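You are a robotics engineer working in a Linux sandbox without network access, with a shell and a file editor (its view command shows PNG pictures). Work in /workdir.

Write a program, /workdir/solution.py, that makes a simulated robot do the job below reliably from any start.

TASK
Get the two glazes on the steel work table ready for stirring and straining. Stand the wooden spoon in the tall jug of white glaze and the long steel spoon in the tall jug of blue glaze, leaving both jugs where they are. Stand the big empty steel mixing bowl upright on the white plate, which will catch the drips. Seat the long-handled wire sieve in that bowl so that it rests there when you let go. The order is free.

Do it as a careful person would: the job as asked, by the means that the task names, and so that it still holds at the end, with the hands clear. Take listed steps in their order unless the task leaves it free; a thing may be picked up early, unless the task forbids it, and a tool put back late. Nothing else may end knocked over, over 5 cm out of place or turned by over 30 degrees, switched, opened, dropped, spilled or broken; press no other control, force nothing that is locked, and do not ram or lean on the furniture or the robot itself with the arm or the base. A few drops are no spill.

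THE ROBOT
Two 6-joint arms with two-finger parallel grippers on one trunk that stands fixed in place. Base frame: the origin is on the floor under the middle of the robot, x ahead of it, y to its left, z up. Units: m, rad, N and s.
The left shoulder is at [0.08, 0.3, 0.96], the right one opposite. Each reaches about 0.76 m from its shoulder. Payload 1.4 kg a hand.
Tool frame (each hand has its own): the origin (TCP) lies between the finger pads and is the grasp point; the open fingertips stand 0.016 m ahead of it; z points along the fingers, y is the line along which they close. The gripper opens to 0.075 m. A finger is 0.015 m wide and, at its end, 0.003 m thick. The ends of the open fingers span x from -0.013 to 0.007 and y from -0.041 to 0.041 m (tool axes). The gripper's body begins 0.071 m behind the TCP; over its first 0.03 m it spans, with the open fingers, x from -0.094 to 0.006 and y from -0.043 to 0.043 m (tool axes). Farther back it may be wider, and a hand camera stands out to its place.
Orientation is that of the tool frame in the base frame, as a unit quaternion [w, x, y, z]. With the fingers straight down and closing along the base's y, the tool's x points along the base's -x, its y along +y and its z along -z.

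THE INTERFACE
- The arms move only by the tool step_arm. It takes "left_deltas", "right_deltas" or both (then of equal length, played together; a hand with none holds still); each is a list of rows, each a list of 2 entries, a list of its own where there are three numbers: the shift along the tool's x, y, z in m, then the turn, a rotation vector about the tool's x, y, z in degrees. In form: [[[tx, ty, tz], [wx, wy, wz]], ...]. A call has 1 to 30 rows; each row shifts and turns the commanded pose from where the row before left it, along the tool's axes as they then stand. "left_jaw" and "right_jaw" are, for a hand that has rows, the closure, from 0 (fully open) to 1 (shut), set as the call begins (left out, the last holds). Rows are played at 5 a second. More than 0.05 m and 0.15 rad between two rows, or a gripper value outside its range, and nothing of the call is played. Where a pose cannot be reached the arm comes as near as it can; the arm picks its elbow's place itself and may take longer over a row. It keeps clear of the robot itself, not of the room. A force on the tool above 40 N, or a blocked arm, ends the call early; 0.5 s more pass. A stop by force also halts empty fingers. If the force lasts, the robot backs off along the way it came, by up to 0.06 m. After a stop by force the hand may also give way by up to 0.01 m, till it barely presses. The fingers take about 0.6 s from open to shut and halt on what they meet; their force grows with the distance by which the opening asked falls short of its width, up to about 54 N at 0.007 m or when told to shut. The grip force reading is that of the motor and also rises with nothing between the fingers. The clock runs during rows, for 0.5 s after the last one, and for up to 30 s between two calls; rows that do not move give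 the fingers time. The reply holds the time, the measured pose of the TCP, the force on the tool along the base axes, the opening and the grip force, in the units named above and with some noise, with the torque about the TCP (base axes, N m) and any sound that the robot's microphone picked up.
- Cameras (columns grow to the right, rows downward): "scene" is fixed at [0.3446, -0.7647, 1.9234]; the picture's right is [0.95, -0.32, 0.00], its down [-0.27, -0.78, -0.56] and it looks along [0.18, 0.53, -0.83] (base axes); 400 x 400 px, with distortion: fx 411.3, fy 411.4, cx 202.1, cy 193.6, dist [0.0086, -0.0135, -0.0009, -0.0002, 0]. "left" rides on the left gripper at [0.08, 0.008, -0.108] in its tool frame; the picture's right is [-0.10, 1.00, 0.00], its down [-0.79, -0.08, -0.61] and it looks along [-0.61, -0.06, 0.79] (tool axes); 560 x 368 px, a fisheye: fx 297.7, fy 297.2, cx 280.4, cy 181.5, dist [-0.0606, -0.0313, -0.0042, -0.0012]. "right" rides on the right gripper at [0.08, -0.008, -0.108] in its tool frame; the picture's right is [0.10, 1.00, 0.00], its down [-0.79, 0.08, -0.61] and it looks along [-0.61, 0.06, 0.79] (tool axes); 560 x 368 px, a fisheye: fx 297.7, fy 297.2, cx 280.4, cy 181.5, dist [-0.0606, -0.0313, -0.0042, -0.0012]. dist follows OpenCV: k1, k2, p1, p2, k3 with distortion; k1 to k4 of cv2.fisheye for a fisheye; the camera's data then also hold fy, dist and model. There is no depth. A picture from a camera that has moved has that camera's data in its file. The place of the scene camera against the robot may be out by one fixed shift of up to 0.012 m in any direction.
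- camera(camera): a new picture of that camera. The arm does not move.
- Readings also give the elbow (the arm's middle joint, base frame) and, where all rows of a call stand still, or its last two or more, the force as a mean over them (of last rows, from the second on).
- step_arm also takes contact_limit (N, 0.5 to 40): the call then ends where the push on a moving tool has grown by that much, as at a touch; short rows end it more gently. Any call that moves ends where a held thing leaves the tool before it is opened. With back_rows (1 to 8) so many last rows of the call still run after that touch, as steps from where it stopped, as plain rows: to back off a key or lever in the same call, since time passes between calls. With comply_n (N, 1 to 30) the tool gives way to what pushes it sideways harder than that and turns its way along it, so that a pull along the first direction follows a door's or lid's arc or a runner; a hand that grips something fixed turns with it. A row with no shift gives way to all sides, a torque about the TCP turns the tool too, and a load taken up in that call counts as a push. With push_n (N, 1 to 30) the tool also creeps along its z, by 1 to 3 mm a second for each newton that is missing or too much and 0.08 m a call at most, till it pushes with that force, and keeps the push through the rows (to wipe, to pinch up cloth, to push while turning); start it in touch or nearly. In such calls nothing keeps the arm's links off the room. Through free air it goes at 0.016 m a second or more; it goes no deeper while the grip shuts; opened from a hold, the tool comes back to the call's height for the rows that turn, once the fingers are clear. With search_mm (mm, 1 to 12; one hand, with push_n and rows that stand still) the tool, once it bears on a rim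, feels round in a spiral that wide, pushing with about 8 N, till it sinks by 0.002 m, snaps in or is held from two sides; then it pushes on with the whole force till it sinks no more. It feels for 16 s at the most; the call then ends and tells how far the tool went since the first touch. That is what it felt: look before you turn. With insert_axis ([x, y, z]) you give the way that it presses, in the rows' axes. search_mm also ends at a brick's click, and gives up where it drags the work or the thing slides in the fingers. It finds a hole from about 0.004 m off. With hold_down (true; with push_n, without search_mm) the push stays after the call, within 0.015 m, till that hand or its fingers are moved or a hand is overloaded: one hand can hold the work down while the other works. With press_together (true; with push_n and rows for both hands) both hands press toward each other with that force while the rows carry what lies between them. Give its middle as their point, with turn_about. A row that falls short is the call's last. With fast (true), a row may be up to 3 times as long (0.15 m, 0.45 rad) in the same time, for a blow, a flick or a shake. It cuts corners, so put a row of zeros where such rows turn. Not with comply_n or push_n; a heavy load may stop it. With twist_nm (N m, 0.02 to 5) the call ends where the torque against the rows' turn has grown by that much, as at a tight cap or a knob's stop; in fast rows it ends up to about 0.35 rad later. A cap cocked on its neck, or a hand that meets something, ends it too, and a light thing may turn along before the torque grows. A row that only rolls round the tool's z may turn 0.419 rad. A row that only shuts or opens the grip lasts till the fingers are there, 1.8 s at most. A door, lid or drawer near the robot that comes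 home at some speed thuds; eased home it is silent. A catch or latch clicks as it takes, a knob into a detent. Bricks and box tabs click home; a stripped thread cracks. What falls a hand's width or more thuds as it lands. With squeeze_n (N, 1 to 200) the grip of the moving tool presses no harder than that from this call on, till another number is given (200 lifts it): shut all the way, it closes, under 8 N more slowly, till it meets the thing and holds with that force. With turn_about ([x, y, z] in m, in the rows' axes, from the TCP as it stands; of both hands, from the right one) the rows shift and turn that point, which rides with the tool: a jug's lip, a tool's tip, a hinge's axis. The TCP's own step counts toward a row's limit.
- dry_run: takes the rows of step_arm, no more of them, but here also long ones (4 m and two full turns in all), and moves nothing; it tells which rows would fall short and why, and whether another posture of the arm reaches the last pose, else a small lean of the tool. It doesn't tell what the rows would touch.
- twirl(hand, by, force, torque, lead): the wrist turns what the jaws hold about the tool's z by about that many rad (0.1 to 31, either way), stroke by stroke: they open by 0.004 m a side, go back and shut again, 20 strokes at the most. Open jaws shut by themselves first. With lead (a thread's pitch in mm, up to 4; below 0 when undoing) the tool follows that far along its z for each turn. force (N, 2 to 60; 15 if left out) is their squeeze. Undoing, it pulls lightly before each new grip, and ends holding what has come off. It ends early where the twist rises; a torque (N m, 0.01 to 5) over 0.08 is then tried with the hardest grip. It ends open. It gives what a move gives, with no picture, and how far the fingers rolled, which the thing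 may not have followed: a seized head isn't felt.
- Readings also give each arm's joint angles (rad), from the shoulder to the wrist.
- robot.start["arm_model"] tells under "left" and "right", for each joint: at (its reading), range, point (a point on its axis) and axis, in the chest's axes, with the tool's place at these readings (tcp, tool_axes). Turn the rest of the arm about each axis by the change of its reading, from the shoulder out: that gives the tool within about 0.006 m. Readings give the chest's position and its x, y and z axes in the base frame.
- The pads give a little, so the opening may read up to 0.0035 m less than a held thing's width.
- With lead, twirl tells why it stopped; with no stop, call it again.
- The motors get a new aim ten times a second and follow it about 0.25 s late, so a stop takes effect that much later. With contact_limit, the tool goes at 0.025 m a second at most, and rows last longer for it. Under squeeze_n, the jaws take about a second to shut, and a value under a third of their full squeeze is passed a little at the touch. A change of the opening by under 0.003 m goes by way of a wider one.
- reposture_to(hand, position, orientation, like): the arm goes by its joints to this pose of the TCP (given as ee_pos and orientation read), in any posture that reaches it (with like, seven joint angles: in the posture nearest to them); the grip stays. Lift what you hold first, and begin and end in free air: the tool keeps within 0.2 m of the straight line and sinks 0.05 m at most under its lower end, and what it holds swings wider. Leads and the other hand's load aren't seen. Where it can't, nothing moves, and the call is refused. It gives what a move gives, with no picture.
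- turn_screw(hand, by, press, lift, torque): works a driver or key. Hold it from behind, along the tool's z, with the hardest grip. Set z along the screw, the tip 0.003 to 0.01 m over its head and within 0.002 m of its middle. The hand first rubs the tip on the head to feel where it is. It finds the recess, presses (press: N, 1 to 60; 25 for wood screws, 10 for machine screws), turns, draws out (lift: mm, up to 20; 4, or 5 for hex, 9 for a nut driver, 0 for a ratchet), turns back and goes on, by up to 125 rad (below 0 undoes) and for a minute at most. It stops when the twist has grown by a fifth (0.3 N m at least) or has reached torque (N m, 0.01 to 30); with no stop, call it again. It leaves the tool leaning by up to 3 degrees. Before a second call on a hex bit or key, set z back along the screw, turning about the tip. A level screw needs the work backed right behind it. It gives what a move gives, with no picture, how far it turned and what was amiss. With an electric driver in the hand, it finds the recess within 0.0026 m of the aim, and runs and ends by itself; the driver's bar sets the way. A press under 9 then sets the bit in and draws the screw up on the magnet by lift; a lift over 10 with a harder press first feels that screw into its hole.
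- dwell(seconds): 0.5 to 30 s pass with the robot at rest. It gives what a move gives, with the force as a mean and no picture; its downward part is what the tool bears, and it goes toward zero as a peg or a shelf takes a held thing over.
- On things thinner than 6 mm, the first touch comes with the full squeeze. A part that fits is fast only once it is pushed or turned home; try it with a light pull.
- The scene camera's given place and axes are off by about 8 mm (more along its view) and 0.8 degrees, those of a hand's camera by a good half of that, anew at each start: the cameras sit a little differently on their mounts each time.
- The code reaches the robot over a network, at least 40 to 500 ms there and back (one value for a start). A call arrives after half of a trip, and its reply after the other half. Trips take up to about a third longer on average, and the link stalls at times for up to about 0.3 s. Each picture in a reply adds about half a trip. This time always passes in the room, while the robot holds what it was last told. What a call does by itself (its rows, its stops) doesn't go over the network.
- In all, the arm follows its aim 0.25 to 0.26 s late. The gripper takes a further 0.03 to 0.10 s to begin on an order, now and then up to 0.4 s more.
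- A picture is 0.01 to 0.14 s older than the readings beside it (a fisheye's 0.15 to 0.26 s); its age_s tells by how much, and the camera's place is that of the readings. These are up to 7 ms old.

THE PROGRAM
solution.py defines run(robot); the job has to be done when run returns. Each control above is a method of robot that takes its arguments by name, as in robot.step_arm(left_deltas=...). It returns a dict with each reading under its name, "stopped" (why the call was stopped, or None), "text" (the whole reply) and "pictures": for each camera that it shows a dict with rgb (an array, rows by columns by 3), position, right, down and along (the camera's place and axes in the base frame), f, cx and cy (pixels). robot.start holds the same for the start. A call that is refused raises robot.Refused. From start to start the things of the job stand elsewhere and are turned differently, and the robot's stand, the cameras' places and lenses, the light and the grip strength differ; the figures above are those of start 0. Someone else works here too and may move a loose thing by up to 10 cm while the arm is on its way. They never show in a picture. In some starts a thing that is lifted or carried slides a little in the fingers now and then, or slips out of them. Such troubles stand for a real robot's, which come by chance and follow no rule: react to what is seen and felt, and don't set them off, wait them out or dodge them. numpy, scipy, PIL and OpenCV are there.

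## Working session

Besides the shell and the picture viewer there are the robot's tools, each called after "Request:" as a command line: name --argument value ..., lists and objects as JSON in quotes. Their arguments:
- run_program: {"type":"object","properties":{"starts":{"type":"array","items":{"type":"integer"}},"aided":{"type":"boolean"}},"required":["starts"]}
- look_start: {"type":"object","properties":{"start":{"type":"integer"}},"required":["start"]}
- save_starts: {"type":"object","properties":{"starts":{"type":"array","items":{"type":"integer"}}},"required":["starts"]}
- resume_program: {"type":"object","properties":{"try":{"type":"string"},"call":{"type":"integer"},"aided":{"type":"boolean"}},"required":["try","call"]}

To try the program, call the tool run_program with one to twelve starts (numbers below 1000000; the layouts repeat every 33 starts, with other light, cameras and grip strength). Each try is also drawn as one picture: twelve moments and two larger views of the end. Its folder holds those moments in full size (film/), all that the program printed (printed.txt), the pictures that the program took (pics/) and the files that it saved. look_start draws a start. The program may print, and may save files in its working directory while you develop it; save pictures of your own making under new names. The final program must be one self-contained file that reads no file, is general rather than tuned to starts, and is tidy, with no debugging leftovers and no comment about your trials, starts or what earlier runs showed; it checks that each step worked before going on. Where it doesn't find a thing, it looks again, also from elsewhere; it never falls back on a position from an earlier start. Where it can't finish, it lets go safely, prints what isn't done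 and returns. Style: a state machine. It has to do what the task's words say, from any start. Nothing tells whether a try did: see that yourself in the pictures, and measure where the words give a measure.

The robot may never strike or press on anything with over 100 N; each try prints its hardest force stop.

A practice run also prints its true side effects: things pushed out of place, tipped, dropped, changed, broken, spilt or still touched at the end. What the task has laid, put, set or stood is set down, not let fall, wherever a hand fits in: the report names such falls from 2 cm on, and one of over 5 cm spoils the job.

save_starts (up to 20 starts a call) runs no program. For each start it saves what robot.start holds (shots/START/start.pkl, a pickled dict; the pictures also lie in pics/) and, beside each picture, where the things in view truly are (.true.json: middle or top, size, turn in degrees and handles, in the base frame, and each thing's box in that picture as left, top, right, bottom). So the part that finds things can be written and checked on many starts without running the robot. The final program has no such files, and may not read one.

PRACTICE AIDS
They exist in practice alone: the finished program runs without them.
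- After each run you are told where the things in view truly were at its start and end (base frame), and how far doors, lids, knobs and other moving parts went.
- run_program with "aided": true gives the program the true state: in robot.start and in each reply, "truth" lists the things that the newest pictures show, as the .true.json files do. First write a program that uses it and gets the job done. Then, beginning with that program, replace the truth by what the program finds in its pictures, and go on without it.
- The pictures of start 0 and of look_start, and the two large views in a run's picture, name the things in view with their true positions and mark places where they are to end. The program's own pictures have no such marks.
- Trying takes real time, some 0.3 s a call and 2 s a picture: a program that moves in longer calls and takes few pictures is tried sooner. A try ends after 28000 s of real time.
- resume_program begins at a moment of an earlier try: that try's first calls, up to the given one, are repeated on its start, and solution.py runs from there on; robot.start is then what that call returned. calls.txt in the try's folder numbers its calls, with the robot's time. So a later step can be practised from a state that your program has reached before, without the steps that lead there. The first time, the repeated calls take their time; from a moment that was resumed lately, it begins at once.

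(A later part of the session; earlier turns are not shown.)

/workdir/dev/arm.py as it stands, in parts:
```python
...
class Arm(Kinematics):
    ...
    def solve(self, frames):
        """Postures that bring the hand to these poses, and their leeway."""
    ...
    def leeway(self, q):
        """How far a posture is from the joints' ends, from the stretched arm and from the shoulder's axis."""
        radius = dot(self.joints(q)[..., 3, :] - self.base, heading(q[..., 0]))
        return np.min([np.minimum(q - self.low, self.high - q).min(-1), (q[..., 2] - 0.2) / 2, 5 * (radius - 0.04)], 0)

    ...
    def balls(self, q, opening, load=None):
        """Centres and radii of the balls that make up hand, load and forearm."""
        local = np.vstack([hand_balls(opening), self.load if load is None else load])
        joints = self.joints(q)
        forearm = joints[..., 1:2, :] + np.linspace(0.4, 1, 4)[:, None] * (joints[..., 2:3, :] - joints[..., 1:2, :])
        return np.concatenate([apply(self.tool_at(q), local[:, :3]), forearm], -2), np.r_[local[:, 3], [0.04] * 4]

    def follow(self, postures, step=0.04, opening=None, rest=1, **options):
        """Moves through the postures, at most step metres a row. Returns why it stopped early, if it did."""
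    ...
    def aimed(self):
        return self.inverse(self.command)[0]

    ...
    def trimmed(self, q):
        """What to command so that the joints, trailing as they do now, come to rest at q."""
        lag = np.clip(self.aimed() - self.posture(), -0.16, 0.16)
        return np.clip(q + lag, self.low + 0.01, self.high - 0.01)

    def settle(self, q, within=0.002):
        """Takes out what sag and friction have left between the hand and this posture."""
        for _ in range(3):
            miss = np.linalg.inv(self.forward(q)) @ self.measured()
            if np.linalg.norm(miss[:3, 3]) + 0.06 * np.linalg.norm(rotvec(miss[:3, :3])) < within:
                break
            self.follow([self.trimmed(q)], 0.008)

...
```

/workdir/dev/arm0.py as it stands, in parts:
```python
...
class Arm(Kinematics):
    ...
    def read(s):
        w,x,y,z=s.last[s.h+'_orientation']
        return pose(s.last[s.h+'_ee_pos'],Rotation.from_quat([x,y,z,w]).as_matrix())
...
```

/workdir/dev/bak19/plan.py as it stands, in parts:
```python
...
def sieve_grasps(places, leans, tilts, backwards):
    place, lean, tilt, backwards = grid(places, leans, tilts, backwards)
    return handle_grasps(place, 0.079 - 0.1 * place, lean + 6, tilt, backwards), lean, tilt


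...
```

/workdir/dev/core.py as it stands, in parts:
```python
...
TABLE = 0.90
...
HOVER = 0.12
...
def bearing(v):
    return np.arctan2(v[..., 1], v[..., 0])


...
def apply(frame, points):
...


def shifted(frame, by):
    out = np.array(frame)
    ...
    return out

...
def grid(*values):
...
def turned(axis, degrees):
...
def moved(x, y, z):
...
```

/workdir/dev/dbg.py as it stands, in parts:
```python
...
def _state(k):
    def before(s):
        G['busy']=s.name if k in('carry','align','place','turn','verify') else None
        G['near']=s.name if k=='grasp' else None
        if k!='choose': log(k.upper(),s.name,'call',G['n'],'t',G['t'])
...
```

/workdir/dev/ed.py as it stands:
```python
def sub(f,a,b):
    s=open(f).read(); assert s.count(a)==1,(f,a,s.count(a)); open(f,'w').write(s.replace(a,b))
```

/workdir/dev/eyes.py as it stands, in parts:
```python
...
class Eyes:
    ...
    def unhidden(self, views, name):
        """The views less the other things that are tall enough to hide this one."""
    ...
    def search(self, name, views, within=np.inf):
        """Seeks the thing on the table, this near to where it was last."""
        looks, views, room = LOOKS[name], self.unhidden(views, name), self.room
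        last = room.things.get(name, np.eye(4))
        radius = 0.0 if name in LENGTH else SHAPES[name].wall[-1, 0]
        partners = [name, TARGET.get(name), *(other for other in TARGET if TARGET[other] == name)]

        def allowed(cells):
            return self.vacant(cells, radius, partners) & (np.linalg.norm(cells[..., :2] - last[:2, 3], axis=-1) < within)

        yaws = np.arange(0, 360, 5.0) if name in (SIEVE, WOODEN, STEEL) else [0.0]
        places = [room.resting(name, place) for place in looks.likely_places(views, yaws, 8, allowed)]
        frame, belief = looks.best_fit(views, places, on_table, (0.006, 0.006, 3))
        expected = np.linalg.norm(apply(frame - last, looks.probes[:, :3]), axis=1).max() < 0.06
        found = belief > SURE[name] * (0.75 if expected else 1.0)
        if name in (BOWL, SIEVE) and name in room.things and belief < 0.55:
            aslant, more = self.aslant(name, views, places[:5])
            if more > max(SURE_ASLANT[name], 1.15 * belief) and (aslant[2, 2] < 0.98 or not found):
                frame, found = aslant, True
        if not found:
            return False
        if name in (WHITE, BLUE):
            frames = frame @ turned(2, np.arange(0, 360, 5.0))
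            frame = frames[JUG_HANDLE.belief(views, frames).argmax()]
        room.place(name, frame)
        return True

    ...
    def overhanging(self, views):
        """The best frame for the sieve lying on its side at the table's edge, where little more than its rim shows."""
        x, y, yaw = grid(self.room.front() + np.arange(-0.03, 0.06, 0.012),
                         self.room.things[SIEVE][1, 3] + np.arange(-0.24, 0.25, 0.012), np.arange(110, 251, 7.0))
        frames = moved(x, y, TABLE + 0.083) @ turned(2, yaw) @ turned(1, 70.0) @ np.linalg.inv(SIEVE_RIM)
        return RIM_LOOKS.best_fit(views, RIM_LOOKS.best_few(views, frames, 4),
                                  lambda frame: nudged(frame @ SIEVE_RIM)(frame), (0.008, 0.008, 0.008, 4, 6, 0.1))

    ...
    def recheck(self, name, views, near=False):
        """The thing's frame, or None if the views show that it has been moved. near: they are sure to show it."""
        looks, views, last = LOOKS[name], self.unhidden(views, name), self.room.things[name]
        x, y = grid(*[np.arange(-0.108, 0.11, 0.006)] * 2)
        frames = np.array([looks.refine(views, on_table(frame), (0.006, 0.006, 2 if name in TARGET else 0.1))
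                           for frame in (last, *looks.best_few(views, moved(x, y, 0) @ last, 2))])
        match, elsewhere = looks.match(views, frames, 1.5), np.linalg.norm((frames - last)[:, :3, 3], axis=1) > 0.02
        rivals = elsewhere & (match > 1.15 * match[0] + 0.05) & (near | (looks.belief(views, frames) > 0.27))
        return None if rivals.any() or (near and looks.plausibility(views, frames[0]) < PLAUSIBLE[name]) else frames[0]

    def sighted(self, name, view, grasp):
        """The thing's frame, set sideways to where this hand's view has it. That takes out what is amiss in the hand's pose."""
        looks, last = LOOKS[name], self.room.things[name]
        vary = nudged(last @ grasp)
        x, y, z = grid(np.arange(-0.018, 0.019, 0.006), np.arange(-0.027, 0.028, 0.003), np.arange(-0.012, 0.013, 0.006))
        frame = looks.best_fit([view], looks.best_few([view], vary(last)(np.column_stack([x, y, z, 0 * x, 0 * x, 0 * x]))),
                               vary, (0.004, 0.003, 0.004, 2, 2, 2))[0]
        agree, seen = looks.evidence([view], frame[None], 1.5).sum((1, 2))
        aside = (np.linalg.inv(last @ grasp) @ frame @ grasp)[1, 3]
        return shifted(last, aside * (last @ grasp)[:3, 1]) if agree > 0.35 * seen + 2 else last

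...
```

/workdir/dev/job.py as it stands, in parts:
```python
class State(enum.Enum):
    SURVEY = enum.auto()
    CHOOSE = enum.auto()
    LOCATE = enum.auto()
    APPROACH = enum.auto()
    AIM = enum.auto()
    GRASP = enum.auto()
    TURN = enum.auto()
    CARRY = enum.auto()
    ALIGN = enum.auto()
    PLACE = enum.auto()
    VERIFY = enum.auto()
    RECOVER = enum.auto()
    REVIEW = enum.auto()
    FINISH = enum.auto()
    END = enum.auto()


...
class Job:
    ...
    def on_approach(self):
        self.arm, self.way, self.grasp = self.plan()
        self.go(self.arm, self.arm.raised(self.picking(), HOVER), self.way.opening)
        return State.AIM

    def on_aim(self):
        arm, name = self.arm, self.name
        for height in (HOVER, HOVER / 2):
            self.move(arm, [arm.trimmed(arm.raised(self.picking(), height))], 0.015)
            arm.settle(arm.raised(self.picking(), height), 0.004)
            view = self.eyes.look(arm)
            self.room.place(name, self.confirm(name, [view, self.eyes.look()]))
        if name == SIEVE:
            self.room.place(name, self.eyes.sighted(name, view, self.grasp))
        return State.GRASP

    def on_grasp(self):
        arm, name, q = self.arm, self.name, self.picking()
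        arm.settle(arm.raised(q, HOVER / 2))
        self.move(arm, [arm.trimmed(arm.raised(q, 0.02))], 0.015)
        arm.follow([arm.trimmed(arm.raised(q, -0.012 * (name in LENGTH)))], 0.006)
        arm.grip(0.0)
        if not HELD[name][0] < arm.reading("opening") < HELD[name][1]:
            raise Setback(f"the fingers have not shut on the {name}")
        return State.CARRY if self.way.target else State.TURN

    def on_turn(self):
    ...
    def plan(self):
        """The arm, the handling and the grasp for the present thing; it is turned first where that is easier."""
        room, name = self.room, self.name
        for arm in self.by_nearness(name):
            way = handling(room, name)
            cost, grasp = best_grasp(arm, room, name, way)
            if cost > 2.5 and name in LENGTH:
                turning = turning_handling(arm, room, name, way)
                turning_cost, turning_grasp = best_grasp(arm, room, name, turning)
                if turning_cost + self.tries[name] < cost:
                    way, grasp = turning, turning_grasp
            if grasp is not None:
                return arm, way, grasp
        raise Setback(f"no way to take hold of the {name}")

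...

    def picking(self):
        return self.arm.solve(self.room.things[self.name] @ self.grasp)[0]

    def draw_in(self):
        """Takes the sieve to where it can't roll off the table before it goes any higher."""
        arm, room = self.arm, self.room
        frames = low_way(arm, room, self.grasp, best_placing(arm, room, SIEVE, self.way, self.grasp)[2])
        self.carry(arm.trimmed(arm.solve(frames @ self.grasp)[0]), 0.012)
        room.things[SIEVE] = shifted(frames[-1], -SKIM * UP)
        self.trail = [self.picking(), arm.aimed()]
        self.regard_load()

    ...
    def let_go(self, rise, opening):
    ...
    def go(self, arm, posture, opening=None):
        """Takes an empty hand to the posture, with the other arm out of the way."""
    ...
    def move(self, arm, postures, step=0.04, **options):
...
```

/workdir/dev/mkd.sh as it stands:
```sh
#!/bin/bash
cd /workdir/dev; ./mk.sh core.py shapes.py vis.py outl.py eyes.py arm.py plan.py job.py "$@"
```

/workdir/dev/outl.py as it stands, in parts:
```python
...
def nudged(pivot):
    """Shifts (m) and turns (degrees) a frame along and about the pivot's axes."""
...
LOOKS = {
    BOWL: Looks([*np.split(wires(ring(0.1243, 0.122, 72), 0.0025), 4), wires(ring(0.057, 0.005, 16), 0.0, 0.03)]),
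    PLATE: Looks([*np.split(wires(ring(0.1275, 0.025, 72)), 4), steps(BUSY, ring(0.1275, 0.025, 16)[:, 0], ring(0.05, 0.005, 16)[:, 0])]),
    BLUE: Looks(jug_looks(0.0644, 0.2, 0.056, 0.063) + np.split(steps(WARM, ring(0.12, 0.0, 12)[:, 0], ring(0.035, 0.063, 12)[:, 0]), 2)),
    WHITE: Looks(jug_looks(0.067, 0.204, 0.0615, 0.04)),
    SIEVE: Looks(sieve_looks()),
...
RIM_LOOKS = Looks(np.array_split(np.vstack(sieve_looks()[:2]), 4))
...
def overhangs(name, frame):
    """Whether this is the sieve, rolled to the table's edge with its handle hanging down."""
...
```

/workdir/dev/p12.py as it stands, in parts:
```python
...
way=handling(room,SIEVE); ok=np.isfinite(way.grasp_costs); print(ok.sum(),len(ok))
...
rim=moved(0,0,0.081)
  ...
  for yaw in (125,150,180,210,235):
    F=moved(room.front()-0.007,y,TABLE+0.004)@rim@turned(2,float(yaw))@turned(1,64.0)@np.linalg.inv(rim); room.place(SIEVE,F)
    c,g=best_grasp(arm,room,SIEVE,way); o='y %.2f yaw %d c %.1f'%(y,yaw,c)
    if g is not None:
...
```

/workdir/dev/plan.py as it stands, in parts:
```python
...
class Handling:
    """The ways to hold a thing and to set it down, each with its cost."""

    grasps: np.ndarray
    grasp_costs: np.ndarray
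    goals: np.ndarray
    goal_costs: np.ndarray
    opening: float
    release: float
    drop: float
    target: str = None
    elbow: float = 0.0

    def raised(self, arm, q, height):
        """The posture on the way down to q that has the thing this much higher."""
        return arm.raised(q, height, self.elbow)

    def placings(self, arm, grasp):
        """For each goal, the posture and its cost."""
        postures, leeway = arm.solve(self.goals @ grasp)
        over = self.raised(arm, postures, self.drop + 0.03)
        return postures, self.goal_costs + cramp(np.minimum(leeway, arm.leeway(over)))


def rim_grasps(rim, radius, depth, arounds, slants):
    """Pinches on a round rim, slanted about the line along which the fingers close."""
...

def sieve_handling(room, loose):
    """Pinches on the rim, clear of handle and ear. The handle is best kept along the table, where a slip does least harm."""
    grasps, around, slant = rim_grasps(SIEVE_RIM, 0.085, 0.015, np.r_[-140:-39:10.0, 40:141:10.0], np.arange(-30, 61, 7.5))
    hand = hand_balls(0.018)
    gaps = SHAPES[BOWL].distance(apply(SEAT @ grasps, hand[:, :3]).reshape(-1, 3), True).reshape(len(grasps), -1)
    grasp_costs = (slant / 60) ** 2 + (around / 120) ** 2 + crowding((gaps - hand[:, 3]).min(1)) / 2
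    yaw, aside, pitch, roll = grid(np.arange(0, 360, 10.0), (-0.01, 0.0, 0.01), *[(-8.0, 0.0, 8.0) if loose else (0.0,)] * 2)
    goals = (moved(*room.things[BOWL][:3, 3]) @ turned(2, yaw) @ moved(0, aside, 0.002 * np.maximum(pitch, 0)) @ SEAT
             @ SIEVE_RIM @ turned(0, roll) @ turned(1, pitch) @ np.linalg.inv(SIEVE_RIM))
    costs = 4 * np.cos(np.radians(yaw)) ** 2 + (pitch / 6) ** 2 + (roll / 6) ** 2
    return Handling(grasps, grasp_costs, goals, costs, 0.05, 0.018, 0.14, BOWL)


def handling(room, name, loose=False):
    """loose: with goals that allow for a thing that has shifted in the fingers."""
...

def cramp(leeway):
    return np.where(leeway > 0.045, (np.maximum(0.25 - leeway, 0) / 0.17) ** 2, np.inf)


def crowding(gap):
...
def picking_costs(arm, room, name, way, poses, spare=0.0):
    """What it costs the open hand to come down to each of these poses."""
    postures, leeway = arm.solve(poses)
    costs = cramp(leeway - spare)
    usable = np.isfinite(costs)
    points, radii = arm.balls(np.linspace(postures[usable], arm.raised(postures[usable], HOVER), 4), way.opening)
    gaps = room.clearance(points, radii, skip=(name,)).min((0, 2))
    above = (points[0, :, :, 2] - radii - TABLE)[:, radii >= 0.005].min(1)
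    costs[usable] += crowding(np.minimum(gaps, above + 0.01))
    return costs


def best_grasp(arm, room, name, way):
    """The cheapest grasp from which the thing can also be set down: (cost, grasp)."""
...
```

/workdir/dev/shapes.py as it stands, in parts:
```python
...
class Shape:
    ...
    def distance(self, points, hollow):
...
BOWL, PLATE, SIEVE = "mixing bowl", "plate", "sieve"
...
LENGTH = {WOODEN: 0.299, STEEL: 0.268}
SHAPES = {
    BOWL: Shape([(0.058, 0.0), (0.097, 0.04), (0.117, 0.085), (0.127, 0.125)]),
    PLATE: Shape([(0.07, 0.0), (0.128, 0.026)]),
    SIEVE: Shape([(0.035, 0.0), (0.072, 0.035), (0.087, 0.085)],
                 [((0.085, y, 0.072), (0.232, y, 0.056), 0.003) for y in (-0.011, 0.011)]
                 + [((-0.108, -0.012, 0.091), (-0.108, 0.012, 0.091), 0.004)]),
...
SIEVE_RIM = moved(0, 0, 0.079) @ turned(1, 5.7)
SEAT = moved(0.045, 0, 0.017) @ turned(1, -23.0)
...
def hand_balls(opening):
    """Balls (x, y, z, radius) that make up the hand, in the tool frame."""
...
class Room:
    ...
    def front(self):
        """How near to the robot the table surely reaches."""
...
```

```bash
cd /workdir/dev; python - <<'E'
from ed import sub
sub('eyes.py','''                frame, found = aslant, True
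        if not found:''','''                frame, found = aslant, True
            if name == SIEVE:
                overhanging, more = self.overhanging(views)
                if more > 0.52:
                    frame, found = overhanging, True
        if not found:''')
sub('eyes.py','''        looks, views, last = LOOKS[name], self.unhidden(views, name), self.room.things[name]
        x, y = grid(*[np.arange(-0.108''','''        views, last = self.unhidden(views, name), self.room.things[name]
        looks = RIM_LOOKS if overhangs(name, last) else LOOKS[name]
        x, y = grid(*[np.arange(-0.108''')
sub('eyes.py','''        looks, last = LOOKS[name], self.room.things[name]
        vary = nudged(last @ grasp)''','''        last = self.room.things[name]
        looks, vary = RIM_LOOKS if overhangs(name, last) else LOOKS[name], nudged(last @ grasp)''')
sub('plan.py','''def sieve_handling(room, loose):
    """Pinches on the rim, clear of handle and ear. The handle is best kept along the table, where a slip does least harm."""
    grasps, around, slant = rim_grasps(SIEVE_RIM, 0.085, 0.015, np.r_[-140:-39:10.0, 40:141:10.0], np.arange(-30, 61, 7.5))
    hand = hand_balls(0.018)
    gaps = SHAPES[BOWL].distance(apply(SEAT @ grasps, hand[:, :3]).reshape(-1, 3), True).reshape(len(grasps), -1)
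    grasp_costs = (slant / 60) ** 2 + (around / 120) ** 2 + crowding((gaps - hand[:, 3]).min(1)) / 2
''','''def sieve_grasps():
    """Pinches on the rim, clear of handle and ear."""
    grasps, around, slant = rim_grasps(SIEVE_RIM, 0.085, 0.015, np.r_[-130:-39:10.0, 40:131:10.0], np.arange(-30, 61, 7.5))
    return grasps, (slant / 60) ** 2 + (around / 120) ** 2


def sieve_handling(room, loose):
    """The handle is best kept along the table, where a slip does least harm."""
    (grasps, grasp_costs), hand = sieve_grasps(), hand_balls(0.018)
    gaps = SHAPES[BOWL].distance(apply(SEAT @ grasps, hand[:, :3]).reshape(-1, 3), True).reshape(len(grasps), -1)
    grasp_costs += crowding((gaps - hand[:, 3]).min(1)) / 2
''')
sub('plan.py','''def cramp(leeway):''','''def righting_handling(room):
    """Ways to stand the sieve on the table again, farther in."""
    yaw = np.arange(90, 271, 15.0)
    goals = moved(room.front() + 0.1, (room.things[SIEVE] @ SIEVE_RIM)[1, 3], TABLE) @ turned(2, yaw)
    return Handling(*sieve_grasps(), goals, 2 * np.cos(np.radians(yaw)) ** 2, 0.05, 0.018, 0.06)


def cramp(leeway):''')
sub('job.py','''            way = handling(room, name)
            cost''','''            way = righting_handling(room) if overhangs(name, room.things[name]) else handling(room, name)
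            cost''')
sub('job.py','''        return State.CARRY if self.way.target else State.TURN
''','''        return State.CARRY if self.way.target else State.RIGHT if name == SIEVE else State.TURN

    def on_right(self):
        self.room.doubtful.add(SIEVE)
        self.draw_in()
        self.arm.follow([self.arm.trimmed(self.picking())], 0.006)
        self.let_go(0.08, self.way.release)
        return State.CHOOSE
''')
sub('job.py','''    TURN = enum.auto()
''','''    RIGHT = enum.auto()
    TURN = enum.auto()
''')
sub('dbg.py',"'turn','verify'","'turn','right','verify'")
sub('p12.py',"    c,g=best_grasp(arm,room,SIEVE,way); o=","    way=righting_handling(room); c,g=best_grasp(arm,room,SIEVE,way); o=")
sub('p12.py',"F=moved(room.front()-0.007,y,TABLE+0.004)@rim@turned(2,float(yaw))@turned(1,64.0)@np.linalg.inv(rim)","F=moved(room.front()-0.012,y,TABLE+0.087)@turned(2,float(yaw))@turned(1,70.0)@np.linalg.inv(SIEVE_RIM)")
E
sed -i 's/TABLE + 0.083) @ turned(2, yaw)/TABLE + 0.087) @ turned(2, yaw)/; s/np.arange(-0.03, 0.06, 0.012),$/np.arange(-0.042, 0.04, 0.012),/' eyes.py; OMP_NUM_THREADS=1 python p12.py
```

```text
60 520
-130.0 0 inf | -120.0 0 inf | -110.0 0 inf | -100.0 0 inf | -90.0 0 inf | -80.0 1 2.4 | -70.0 3 1.9 | -60.0 6 1.6 | -50.0 9 1.4 | -40.0 11 1.3 | 40.0 11 1.3 | 50.0 9 1.4 | 60.0 6 1.6 | 70.0 3 1.9 | 80.0 1 2.4 | 90.0 0 inf | 100.0 0 inf | 110.0 0 inf | 120.0 0 inf | 130.0 0 inf | 
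y 0.42 yaw 125 c 0.5 around 71 pick [ 33. -12. 122.  38. -55.  79.] z [ 0.7  -0.52 -0.49] -> yaw 105 low 13 [0.57 0.42 0.93] yaw 105 lee 0.28
y 0.42 yaw 150 c 0.5 around 71 pick [ 15. -21. 134.   9. -23.  40.] z [ 0.86 -0.17 -0.49] -> yaw 105 low 13 [0.57 0.42 0.93] yaw 105 lee 0.28
y 0.42 yaw 180 c 0.7 around 91 pick [  1. -14. 131.  -7.  11.   0.] z [ 0.92  0.21 -0.33] -> yaw 90 low 13 [0.57 0.45 0.93] yaw 90 lee 0.15
y 0.42 yaw 210 c 1.5 around -51 pick [ 44.  -1. 126.  -1. -35. -27.] z [ 0.88  0.06 -0.47] -> yaw -135 low 1 [0.5  0.46 0.98] yaw -150 lee 0.67
y 0.42 yaw 235 c 1.5 around -51 pick [ 32. -16. 141.  -7.  -3. -47.] z [ 0.78  0.42 -0.47] -> yaw -135 low 13 [0.53 0.45 0.93] yaw -125 lee 0.21
y 0.55 yaw 125 c 0.5 around 71 pick [ 58.  25.  89.  66. -54. -61.] z [ 0.68 -0.43 -0.59] -> yaw 90 low 13 [0.57 0.52 0.93] yaw 90 lee 0.17
y 0.55 yaw 150 c 0.7 around 61 pick [  46.   -1.  122.   18.  -27. -105.] z [ 0.72  0.1  -0.68] -> yaw 90 low 13 [0.57 0.55 0.93] yaw 90 lee 0.23
y 0.55 yaw 180 c 0.4 around -51 pick [ 57.  48.  49.  70. -61.  27.] z [ 0.79 -0.39 -0.47] -> yaw -90 low 1 [0.51 0.55 0.98] yaw 180 lee 0.29
y 0.55 yaw 210 c 0.4 around -51 pick [ 58.  20.  99.  13. -46. -15.] z [ 0.88  0.06 -0.47] -> yaw -90 low 1 [0.5  0.59 0.98] yaw -150 lee 0.73
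y 0.55 yaw 235 c 0.4 around -51 pick [ 53.   5. 121.  -7. -21. -37.] z [ 0.78  0.42 -0.47] -> yaw -90 low 13 [0.57 0.55 0.93] yaw -90 lee 0.04
y 0.68 yaw 125 c 1.3 around 61 pick [ 64.  36.  67.  63. -40. -60.] z [ 0.66 -0.11 -0.74] -> yaw 90 low 13 [0.53 0.68 0.93] yaw 90 lee 0.22
y 0.68 yaw 150 c 1.3 around 61 pick [ 57.  18.  95.  32. -26. -94.] z [ 0.64  0.18 -0.74] -> yaw 90 low 13 [0.53 0.68 0.93] yaw 90 lee 0.22
y 0.68 yaw 180 c 1.4 around 91 pick [ 42.  18.  80.  37. -20.  24.] z [ 0.72  0.19 -0.67] -> yaw 105 low 1 [0.51 0.68 0.98] yaw 180 lee 0.55
y 0.68 yaw 210 c 1.4 around 91 pick [34. 25. 70. 37.  8. -2.] z [ 0.53  0.53 -0.67] -> yaw 105 low 1 [0.5  0.72 0.98] yaw -150 lee 0.46
y 0.68 yaw 235 c 1.4 around 91 pick [ 31.  41.  45.  54.  28. -23.] z [ 0.25  0.7  -0.67] -> yaw 105 low 1 [0.48 0.74 0.98] yaw -125 lee 0.22
```

```bash
cd /workdir/dev; python - <<'E'
from ed import sub
sub('plan.py','''    """Ways to stand the sieve on the table again, farther in."""
    yaw = np.arange(90, 271, 15.0)
    goals = moved(room.front() + 0.1, (room.things[SIEVE] @ SIEVE_RIM)[1, 3], TABLE) @ turned(2, yaw)
    return Handling(*sieve_grasps(), goals, 2 * np.cos(np.radians(yaw)) ** 2, 0.05, 0.018, 0.06)
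''','''    """Ways to stand the sieve on the table again."""
    rim = room.things[SIEVE] @ SIEVE_RIM
    goal = moved(rim[0, 3] + 0.02, rim[1, 3], TABLE) @ turned(2, np.degrees(bearing(rim[:3, 1])) - 90)
    return Handling(*sieve_grasps(), goal[None], np.zeros(1), 0.05, 0.018, 0.06)
''')
E
OMP_NUM_THREADS=1 python p12.py | tail -15
```

```text
y 0.42 yaw 125 c 0.4 around 51 pick [ 33. -14. 134.  18. -51.  89.] z [ 0.78 -0.42 -0.47] -> yaw 125 low 13 [0.57 0.42 0.93] yaw 125 lee 0.26
y 0.42 yaw 150 c 0.4 around 51 pick [ 12. -19. 143.  -5. -14.  56.] z [ 0.88 -0.06 -0.47] -> yaw 150 low 13 [0.53 0.45 0.93] yaw 150 lee 0.37
y 0.42 yaw 180 c 1.5 around -121 pick [ 45.  14. 118. -48. -69.  18.] z [ 0.91 -0.41  0.03] -> yaw -180 low 13 [0.47 0.39 0.93] yaw -180 lee 0.08
y 0.42 yaw 210 c 0.7 around -101 pick [ 36. -12. 131. -14. -19.  10.] z [ 0.93  0.28 -0.24] -> yaw -150 low 13 [0.49 0.39 0.93] yaw -150 lee 0.12
y 0.42 yaw 235 c 0.4 around -51 pick [ 32. -16. 141.  -7.  -3. -47.] z [ 0.78  0.42 -0.47] -> yaw -125 low 13 [0.53 0.45 0.93] yaw -125 lee 0.21
y 0.55 yaw 125 c 0.5 around 71 pick [ 58.  25.  89.  66. -54. -61.] z [ 0.68 -0.43 -0.59] -> yaw 125 low 13 [0.57 0.55 0.93] yaw 125 lee 0.24
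y 0.55 yaw 150 c 0.4 around 51 pick [ 40.  -4. 129.   1. -38.  73.] z [ 0.88 -0.06 -0.47] -> yaw 150 low 13 [0.57 0.55 0.93] yaw 150 lee 0.29
y 0.55 yaw 180 c 0.4 around 51 pick [ 20.  -0. 128. -10.   5.  46.] z [ 0.79  0.39 -0.47] -> yaw -180 low 13 [0.49 0.58 0.93] yaw -180 lee 0.07
y 0.55 yaw 210 c 1.4 around 121 pick [ 14.  11. 121. -45.  40. -21.] z [0.59 0.81 0.03] -> yaw -150 low 13 [0.45 0.52 0.93] yaw -150 lee 0.13
y 0.55 yaw 235 c 0.8 around -101 pick [ 45.  -3. 124. -17.  -3.   6.] z [ 0.73  0.64 -0.24] -> yaw -125 low 13 [0.47 0.52 0.93] yaw -125 lee 0.13
y 0.68 yaw 125 c 0.6 around 71 pick [ 65.  48.  47.  88. -48. -54.] z [ 0.66 -0.34 -0.67] -> yaw 125 low 13 [0.53 0.65 0.93] yaw 125 lee 0.14
y 0.68 yaw 150 c 0.4 around 61 pick [ 55.  15.  97.  28. -47.  81.] z [ 0.84 -0.07 -0.53] -> yaw 150 low 13 [0.53 0.65 0.93] yaw 150 lee 0.19
y 0.68 yaw 180 c 0.4 around 51 pick [ 41.  13. 113.  -7. -13.  55.] z [ 0.79  0.39 -0.47] -> yaw -180 low 13 [0.47 0.65 0.93] yaw -180 lee 0.13
y 0.68 yaw 210 c 2.4 around 131 pick [ 30.  27. 107. -58.  35. -25.] z [0.41 0.89 0.18] -> yaw -150 low 13 [0.45 0.65 0.93] yaw -150 lee 0.11
y 0.68 yaw 235 c inf
```

```bash
cd /workdir/dev; python - <<'E'
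from ed import sub
sub('plan.py','''    elbow: float = 0.0

''','''    elbow: float = 0.0
    retreat: np.ndarray = None

    def hovering(self, arm, poses, height):
        """The postures so far before the hand gets to these poses to take hold: above them, or along the retreat."""
        if self.retreat is None:
            return arm.raised(arm.solve(poses)[0], height)
        return arm.solve(shifted(poses, height * self.retreat))[0]

''')
sub('plan.py','''    costs = cramp(leeway - spare)
    usable = np.isfinite(costs)
    points, radii = arm.balls(np.linspace(postures[usable], arm.raised(postures[usable], HOVER), 4), way.opening)
''','''    over = way.hovering(arm, poses, HOVER)
    costs = cramp(np.minimum(leeway - spare, arm.leeway(over)))
    usable = np.isfinite(costs)
    points, radii = arm.balls(np.linspace(postures[usable], over[usable], 4), way.opening)
''')
sub('plan.py','np.zeros(1), 0.05, 0.018, 0.06)','np.zeros(1), 0.05, 0.018, 0.06, retreat=0.6 * rim[:3, 2])')
sub('job.py','self.go(self.arm, self.arm.raised(self.picking(), HOVER), self.way.opening)','self.go(self.arm, self.picking(HOVER), self.way.opening)')
sub('job.py','''            self.move(arm, [arm.trimmed(arm.raised(self.picking(), height))], 0.015)
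            arm.settle(arm.raised(self.picking(), height), 0.004)
''','''            self.move(arm, [arm.trimmed(self.picking(height))], 0.015)
            arm.settle(self.picking(height), 0.004)
''')
sub('job.py','''        arm, name, q = self.arm, self.name, self.picking()
        arm.settle(arm.raised(q, HOVER / 2))
        self.move(arm, [arm.trimmed(arm.raised(q, 0.02))], 0.015)
        arm.follow([arm.trimmed(arm.raised(q, -0.012 * (name in LENGTH)))], 0.006)
''','''        arm, name = self.arm, self.name
        arm.settle(self.picking(HOVER / 2))
        self.move(arm, [arm.trimmed(self.picking(0.02))], 0.015)
        arm.follow([arm.trimmed(self.picking(-0.012 * (name in LENGTH)))], 0.006)
''')
sub('job.py','''    def picking(self):
        return self.arm.solve(self.room.things[self.name] @ self.grasp)[0]
''','''    def picking(self, height=0.0):
        return self.way.hovering(self.arm, self.room.things[self.name] @ self.grasp, height)
''')
sub('job.py','''        self.trail = [self.picking(), arm.aimed()]
''','''        self.way.retreat, self.trail = None, [self.picking(), arm.aimed()]
''') if 0 else None
E
OMP_NUM_THREADS=1 python p12.py | tail -15
```

```text
y 0.42 yaw 125 c 0.4 around 51 pick [ 28. -18. 135.  17. -40.  85.] z [ 0.78 -0.31 -0.54] -> yaw 125 low 13 [0.57 0.45 0.93] yaw 125 lee 0.29
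y 0.42 yaw 150 c 0.4 around 51 pick [ 12. -19. 143.  -5. -14.  56.] z [ 0.88 -0.06 -0.47] -> yaw 150 low 13 [0.53 0.45 0.93] yaw 150 lee 0.37
y 0.42 yaw 180 c 1.7 around -121 pick [ 45.  14. 118. -48. -69.  18.] z [ 0.91 -0.41  0.03] -> yaw -180 low 13 [0.47 0.39 0.93] yaw -180 lee 0.08
y 0.42 yaw 210 c 0.7 around -101 pick [ 36. -12. 131. -14. -19.  10.] z [ 0.93  0.28 -0.24] -> yaw -150 low 13 [0.49 0.39 0.93] yaw -150 lee 0.12
y 0.42 yaw 235 c 0.4 around -51 pick [ 32. -16. 141.  -7.  -3. -47.] z [ 0.78  0.42 -0.47] -> yaw -125 low 13 [0.53 0.45 0.93] yaw -125 lee 0.21
y 0.55 yaw 125 c 0.5 around 71 pick [ 58.  25.  89.  66. -54. -61.] z [ 0.68 -0.43 -0.59] -> yaw 125 low 13 [0.57 0.55 0.93] yaw 125 lee 0.24
y 0.55 yaw 150 c 0.4 around 51 pick [ 40.  -4. 129.   1. -38.  73.] z [ 0.88 -0.06 -0.47] -> yaw 150 low 13 [0.57 0.55 0.93] yaw 150 lee 0.29
y 0.55 yaw 180 c 0.4 around 51 pick [ 20.  -0. 128. -10.   5.  46.] z [ 0.79  0.39 -0.47] -> yaw -180 low 13 [0.49 0.58 0.93] yaw -180 lee 0.07
y 0.55 yaw 210 c 1.4 around 121 pick [ 14.  11. 121. -45.  40. -21.] z [0.59 0.81 0.03] -> yaw -150 low 13 [0.45 0.52 0.93] yaw -150 lee 0.13
y 0.55 yaw 235 c 0.8 around -101 pick [ 45.  -3. 124. -17.  -3.   6.] z [ 0.73  0.64 -0.24] -> yaw -125 low 13 [0.47 0.52 0.93] yaw -125 lee 0.13
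y 0.68 yaw 125 c 0.8 around 61 pick [ 64.  36.  67.  63. -40. -60.] z [ 0.66 -0.11 -0.74] -> yaw 125 low 13 [0.55 0.65 0.93] yaw 125 lee 0.33
y 0.68 yaw 150 c 0.4 around 61 pick [ 55.  15.  97.  28. -47.  81.] z [ 0.84 -0.07 -0.53] -> yaw 150 low 13 [0.53 0.65 0.93] yaw 150 lee 0.19
y 0.68 yaw 180 c 0.4 around 51 pick [ 41.  13. 113.  -7. -13.  55.] z [ 0.79  0.39 -0.47] -> yaw -180 low 13 [0.47 0.65 0.93] yaw -180 lee 0.13
y 0.68 yaw 210 c 2.4 around 131 pick [ 30.  27. 107. -58.  35. -25.] z [0.41 0.89 0.18] -> yaw -150 low 13 [0.45 0.65 0.93] yaw -150 lee 0.11
y 0.68 yaw 235 c inf
```

```bash
cd /workdir/dev; ./mkd.sh dbg.py; cat mk.sh; python -c "import ast;ast.parse(open('/workdir/solution.py').read())"
```

```text
#!/bin/bash
cd /workdir/dev
cat "$@" > ../solution.py
```

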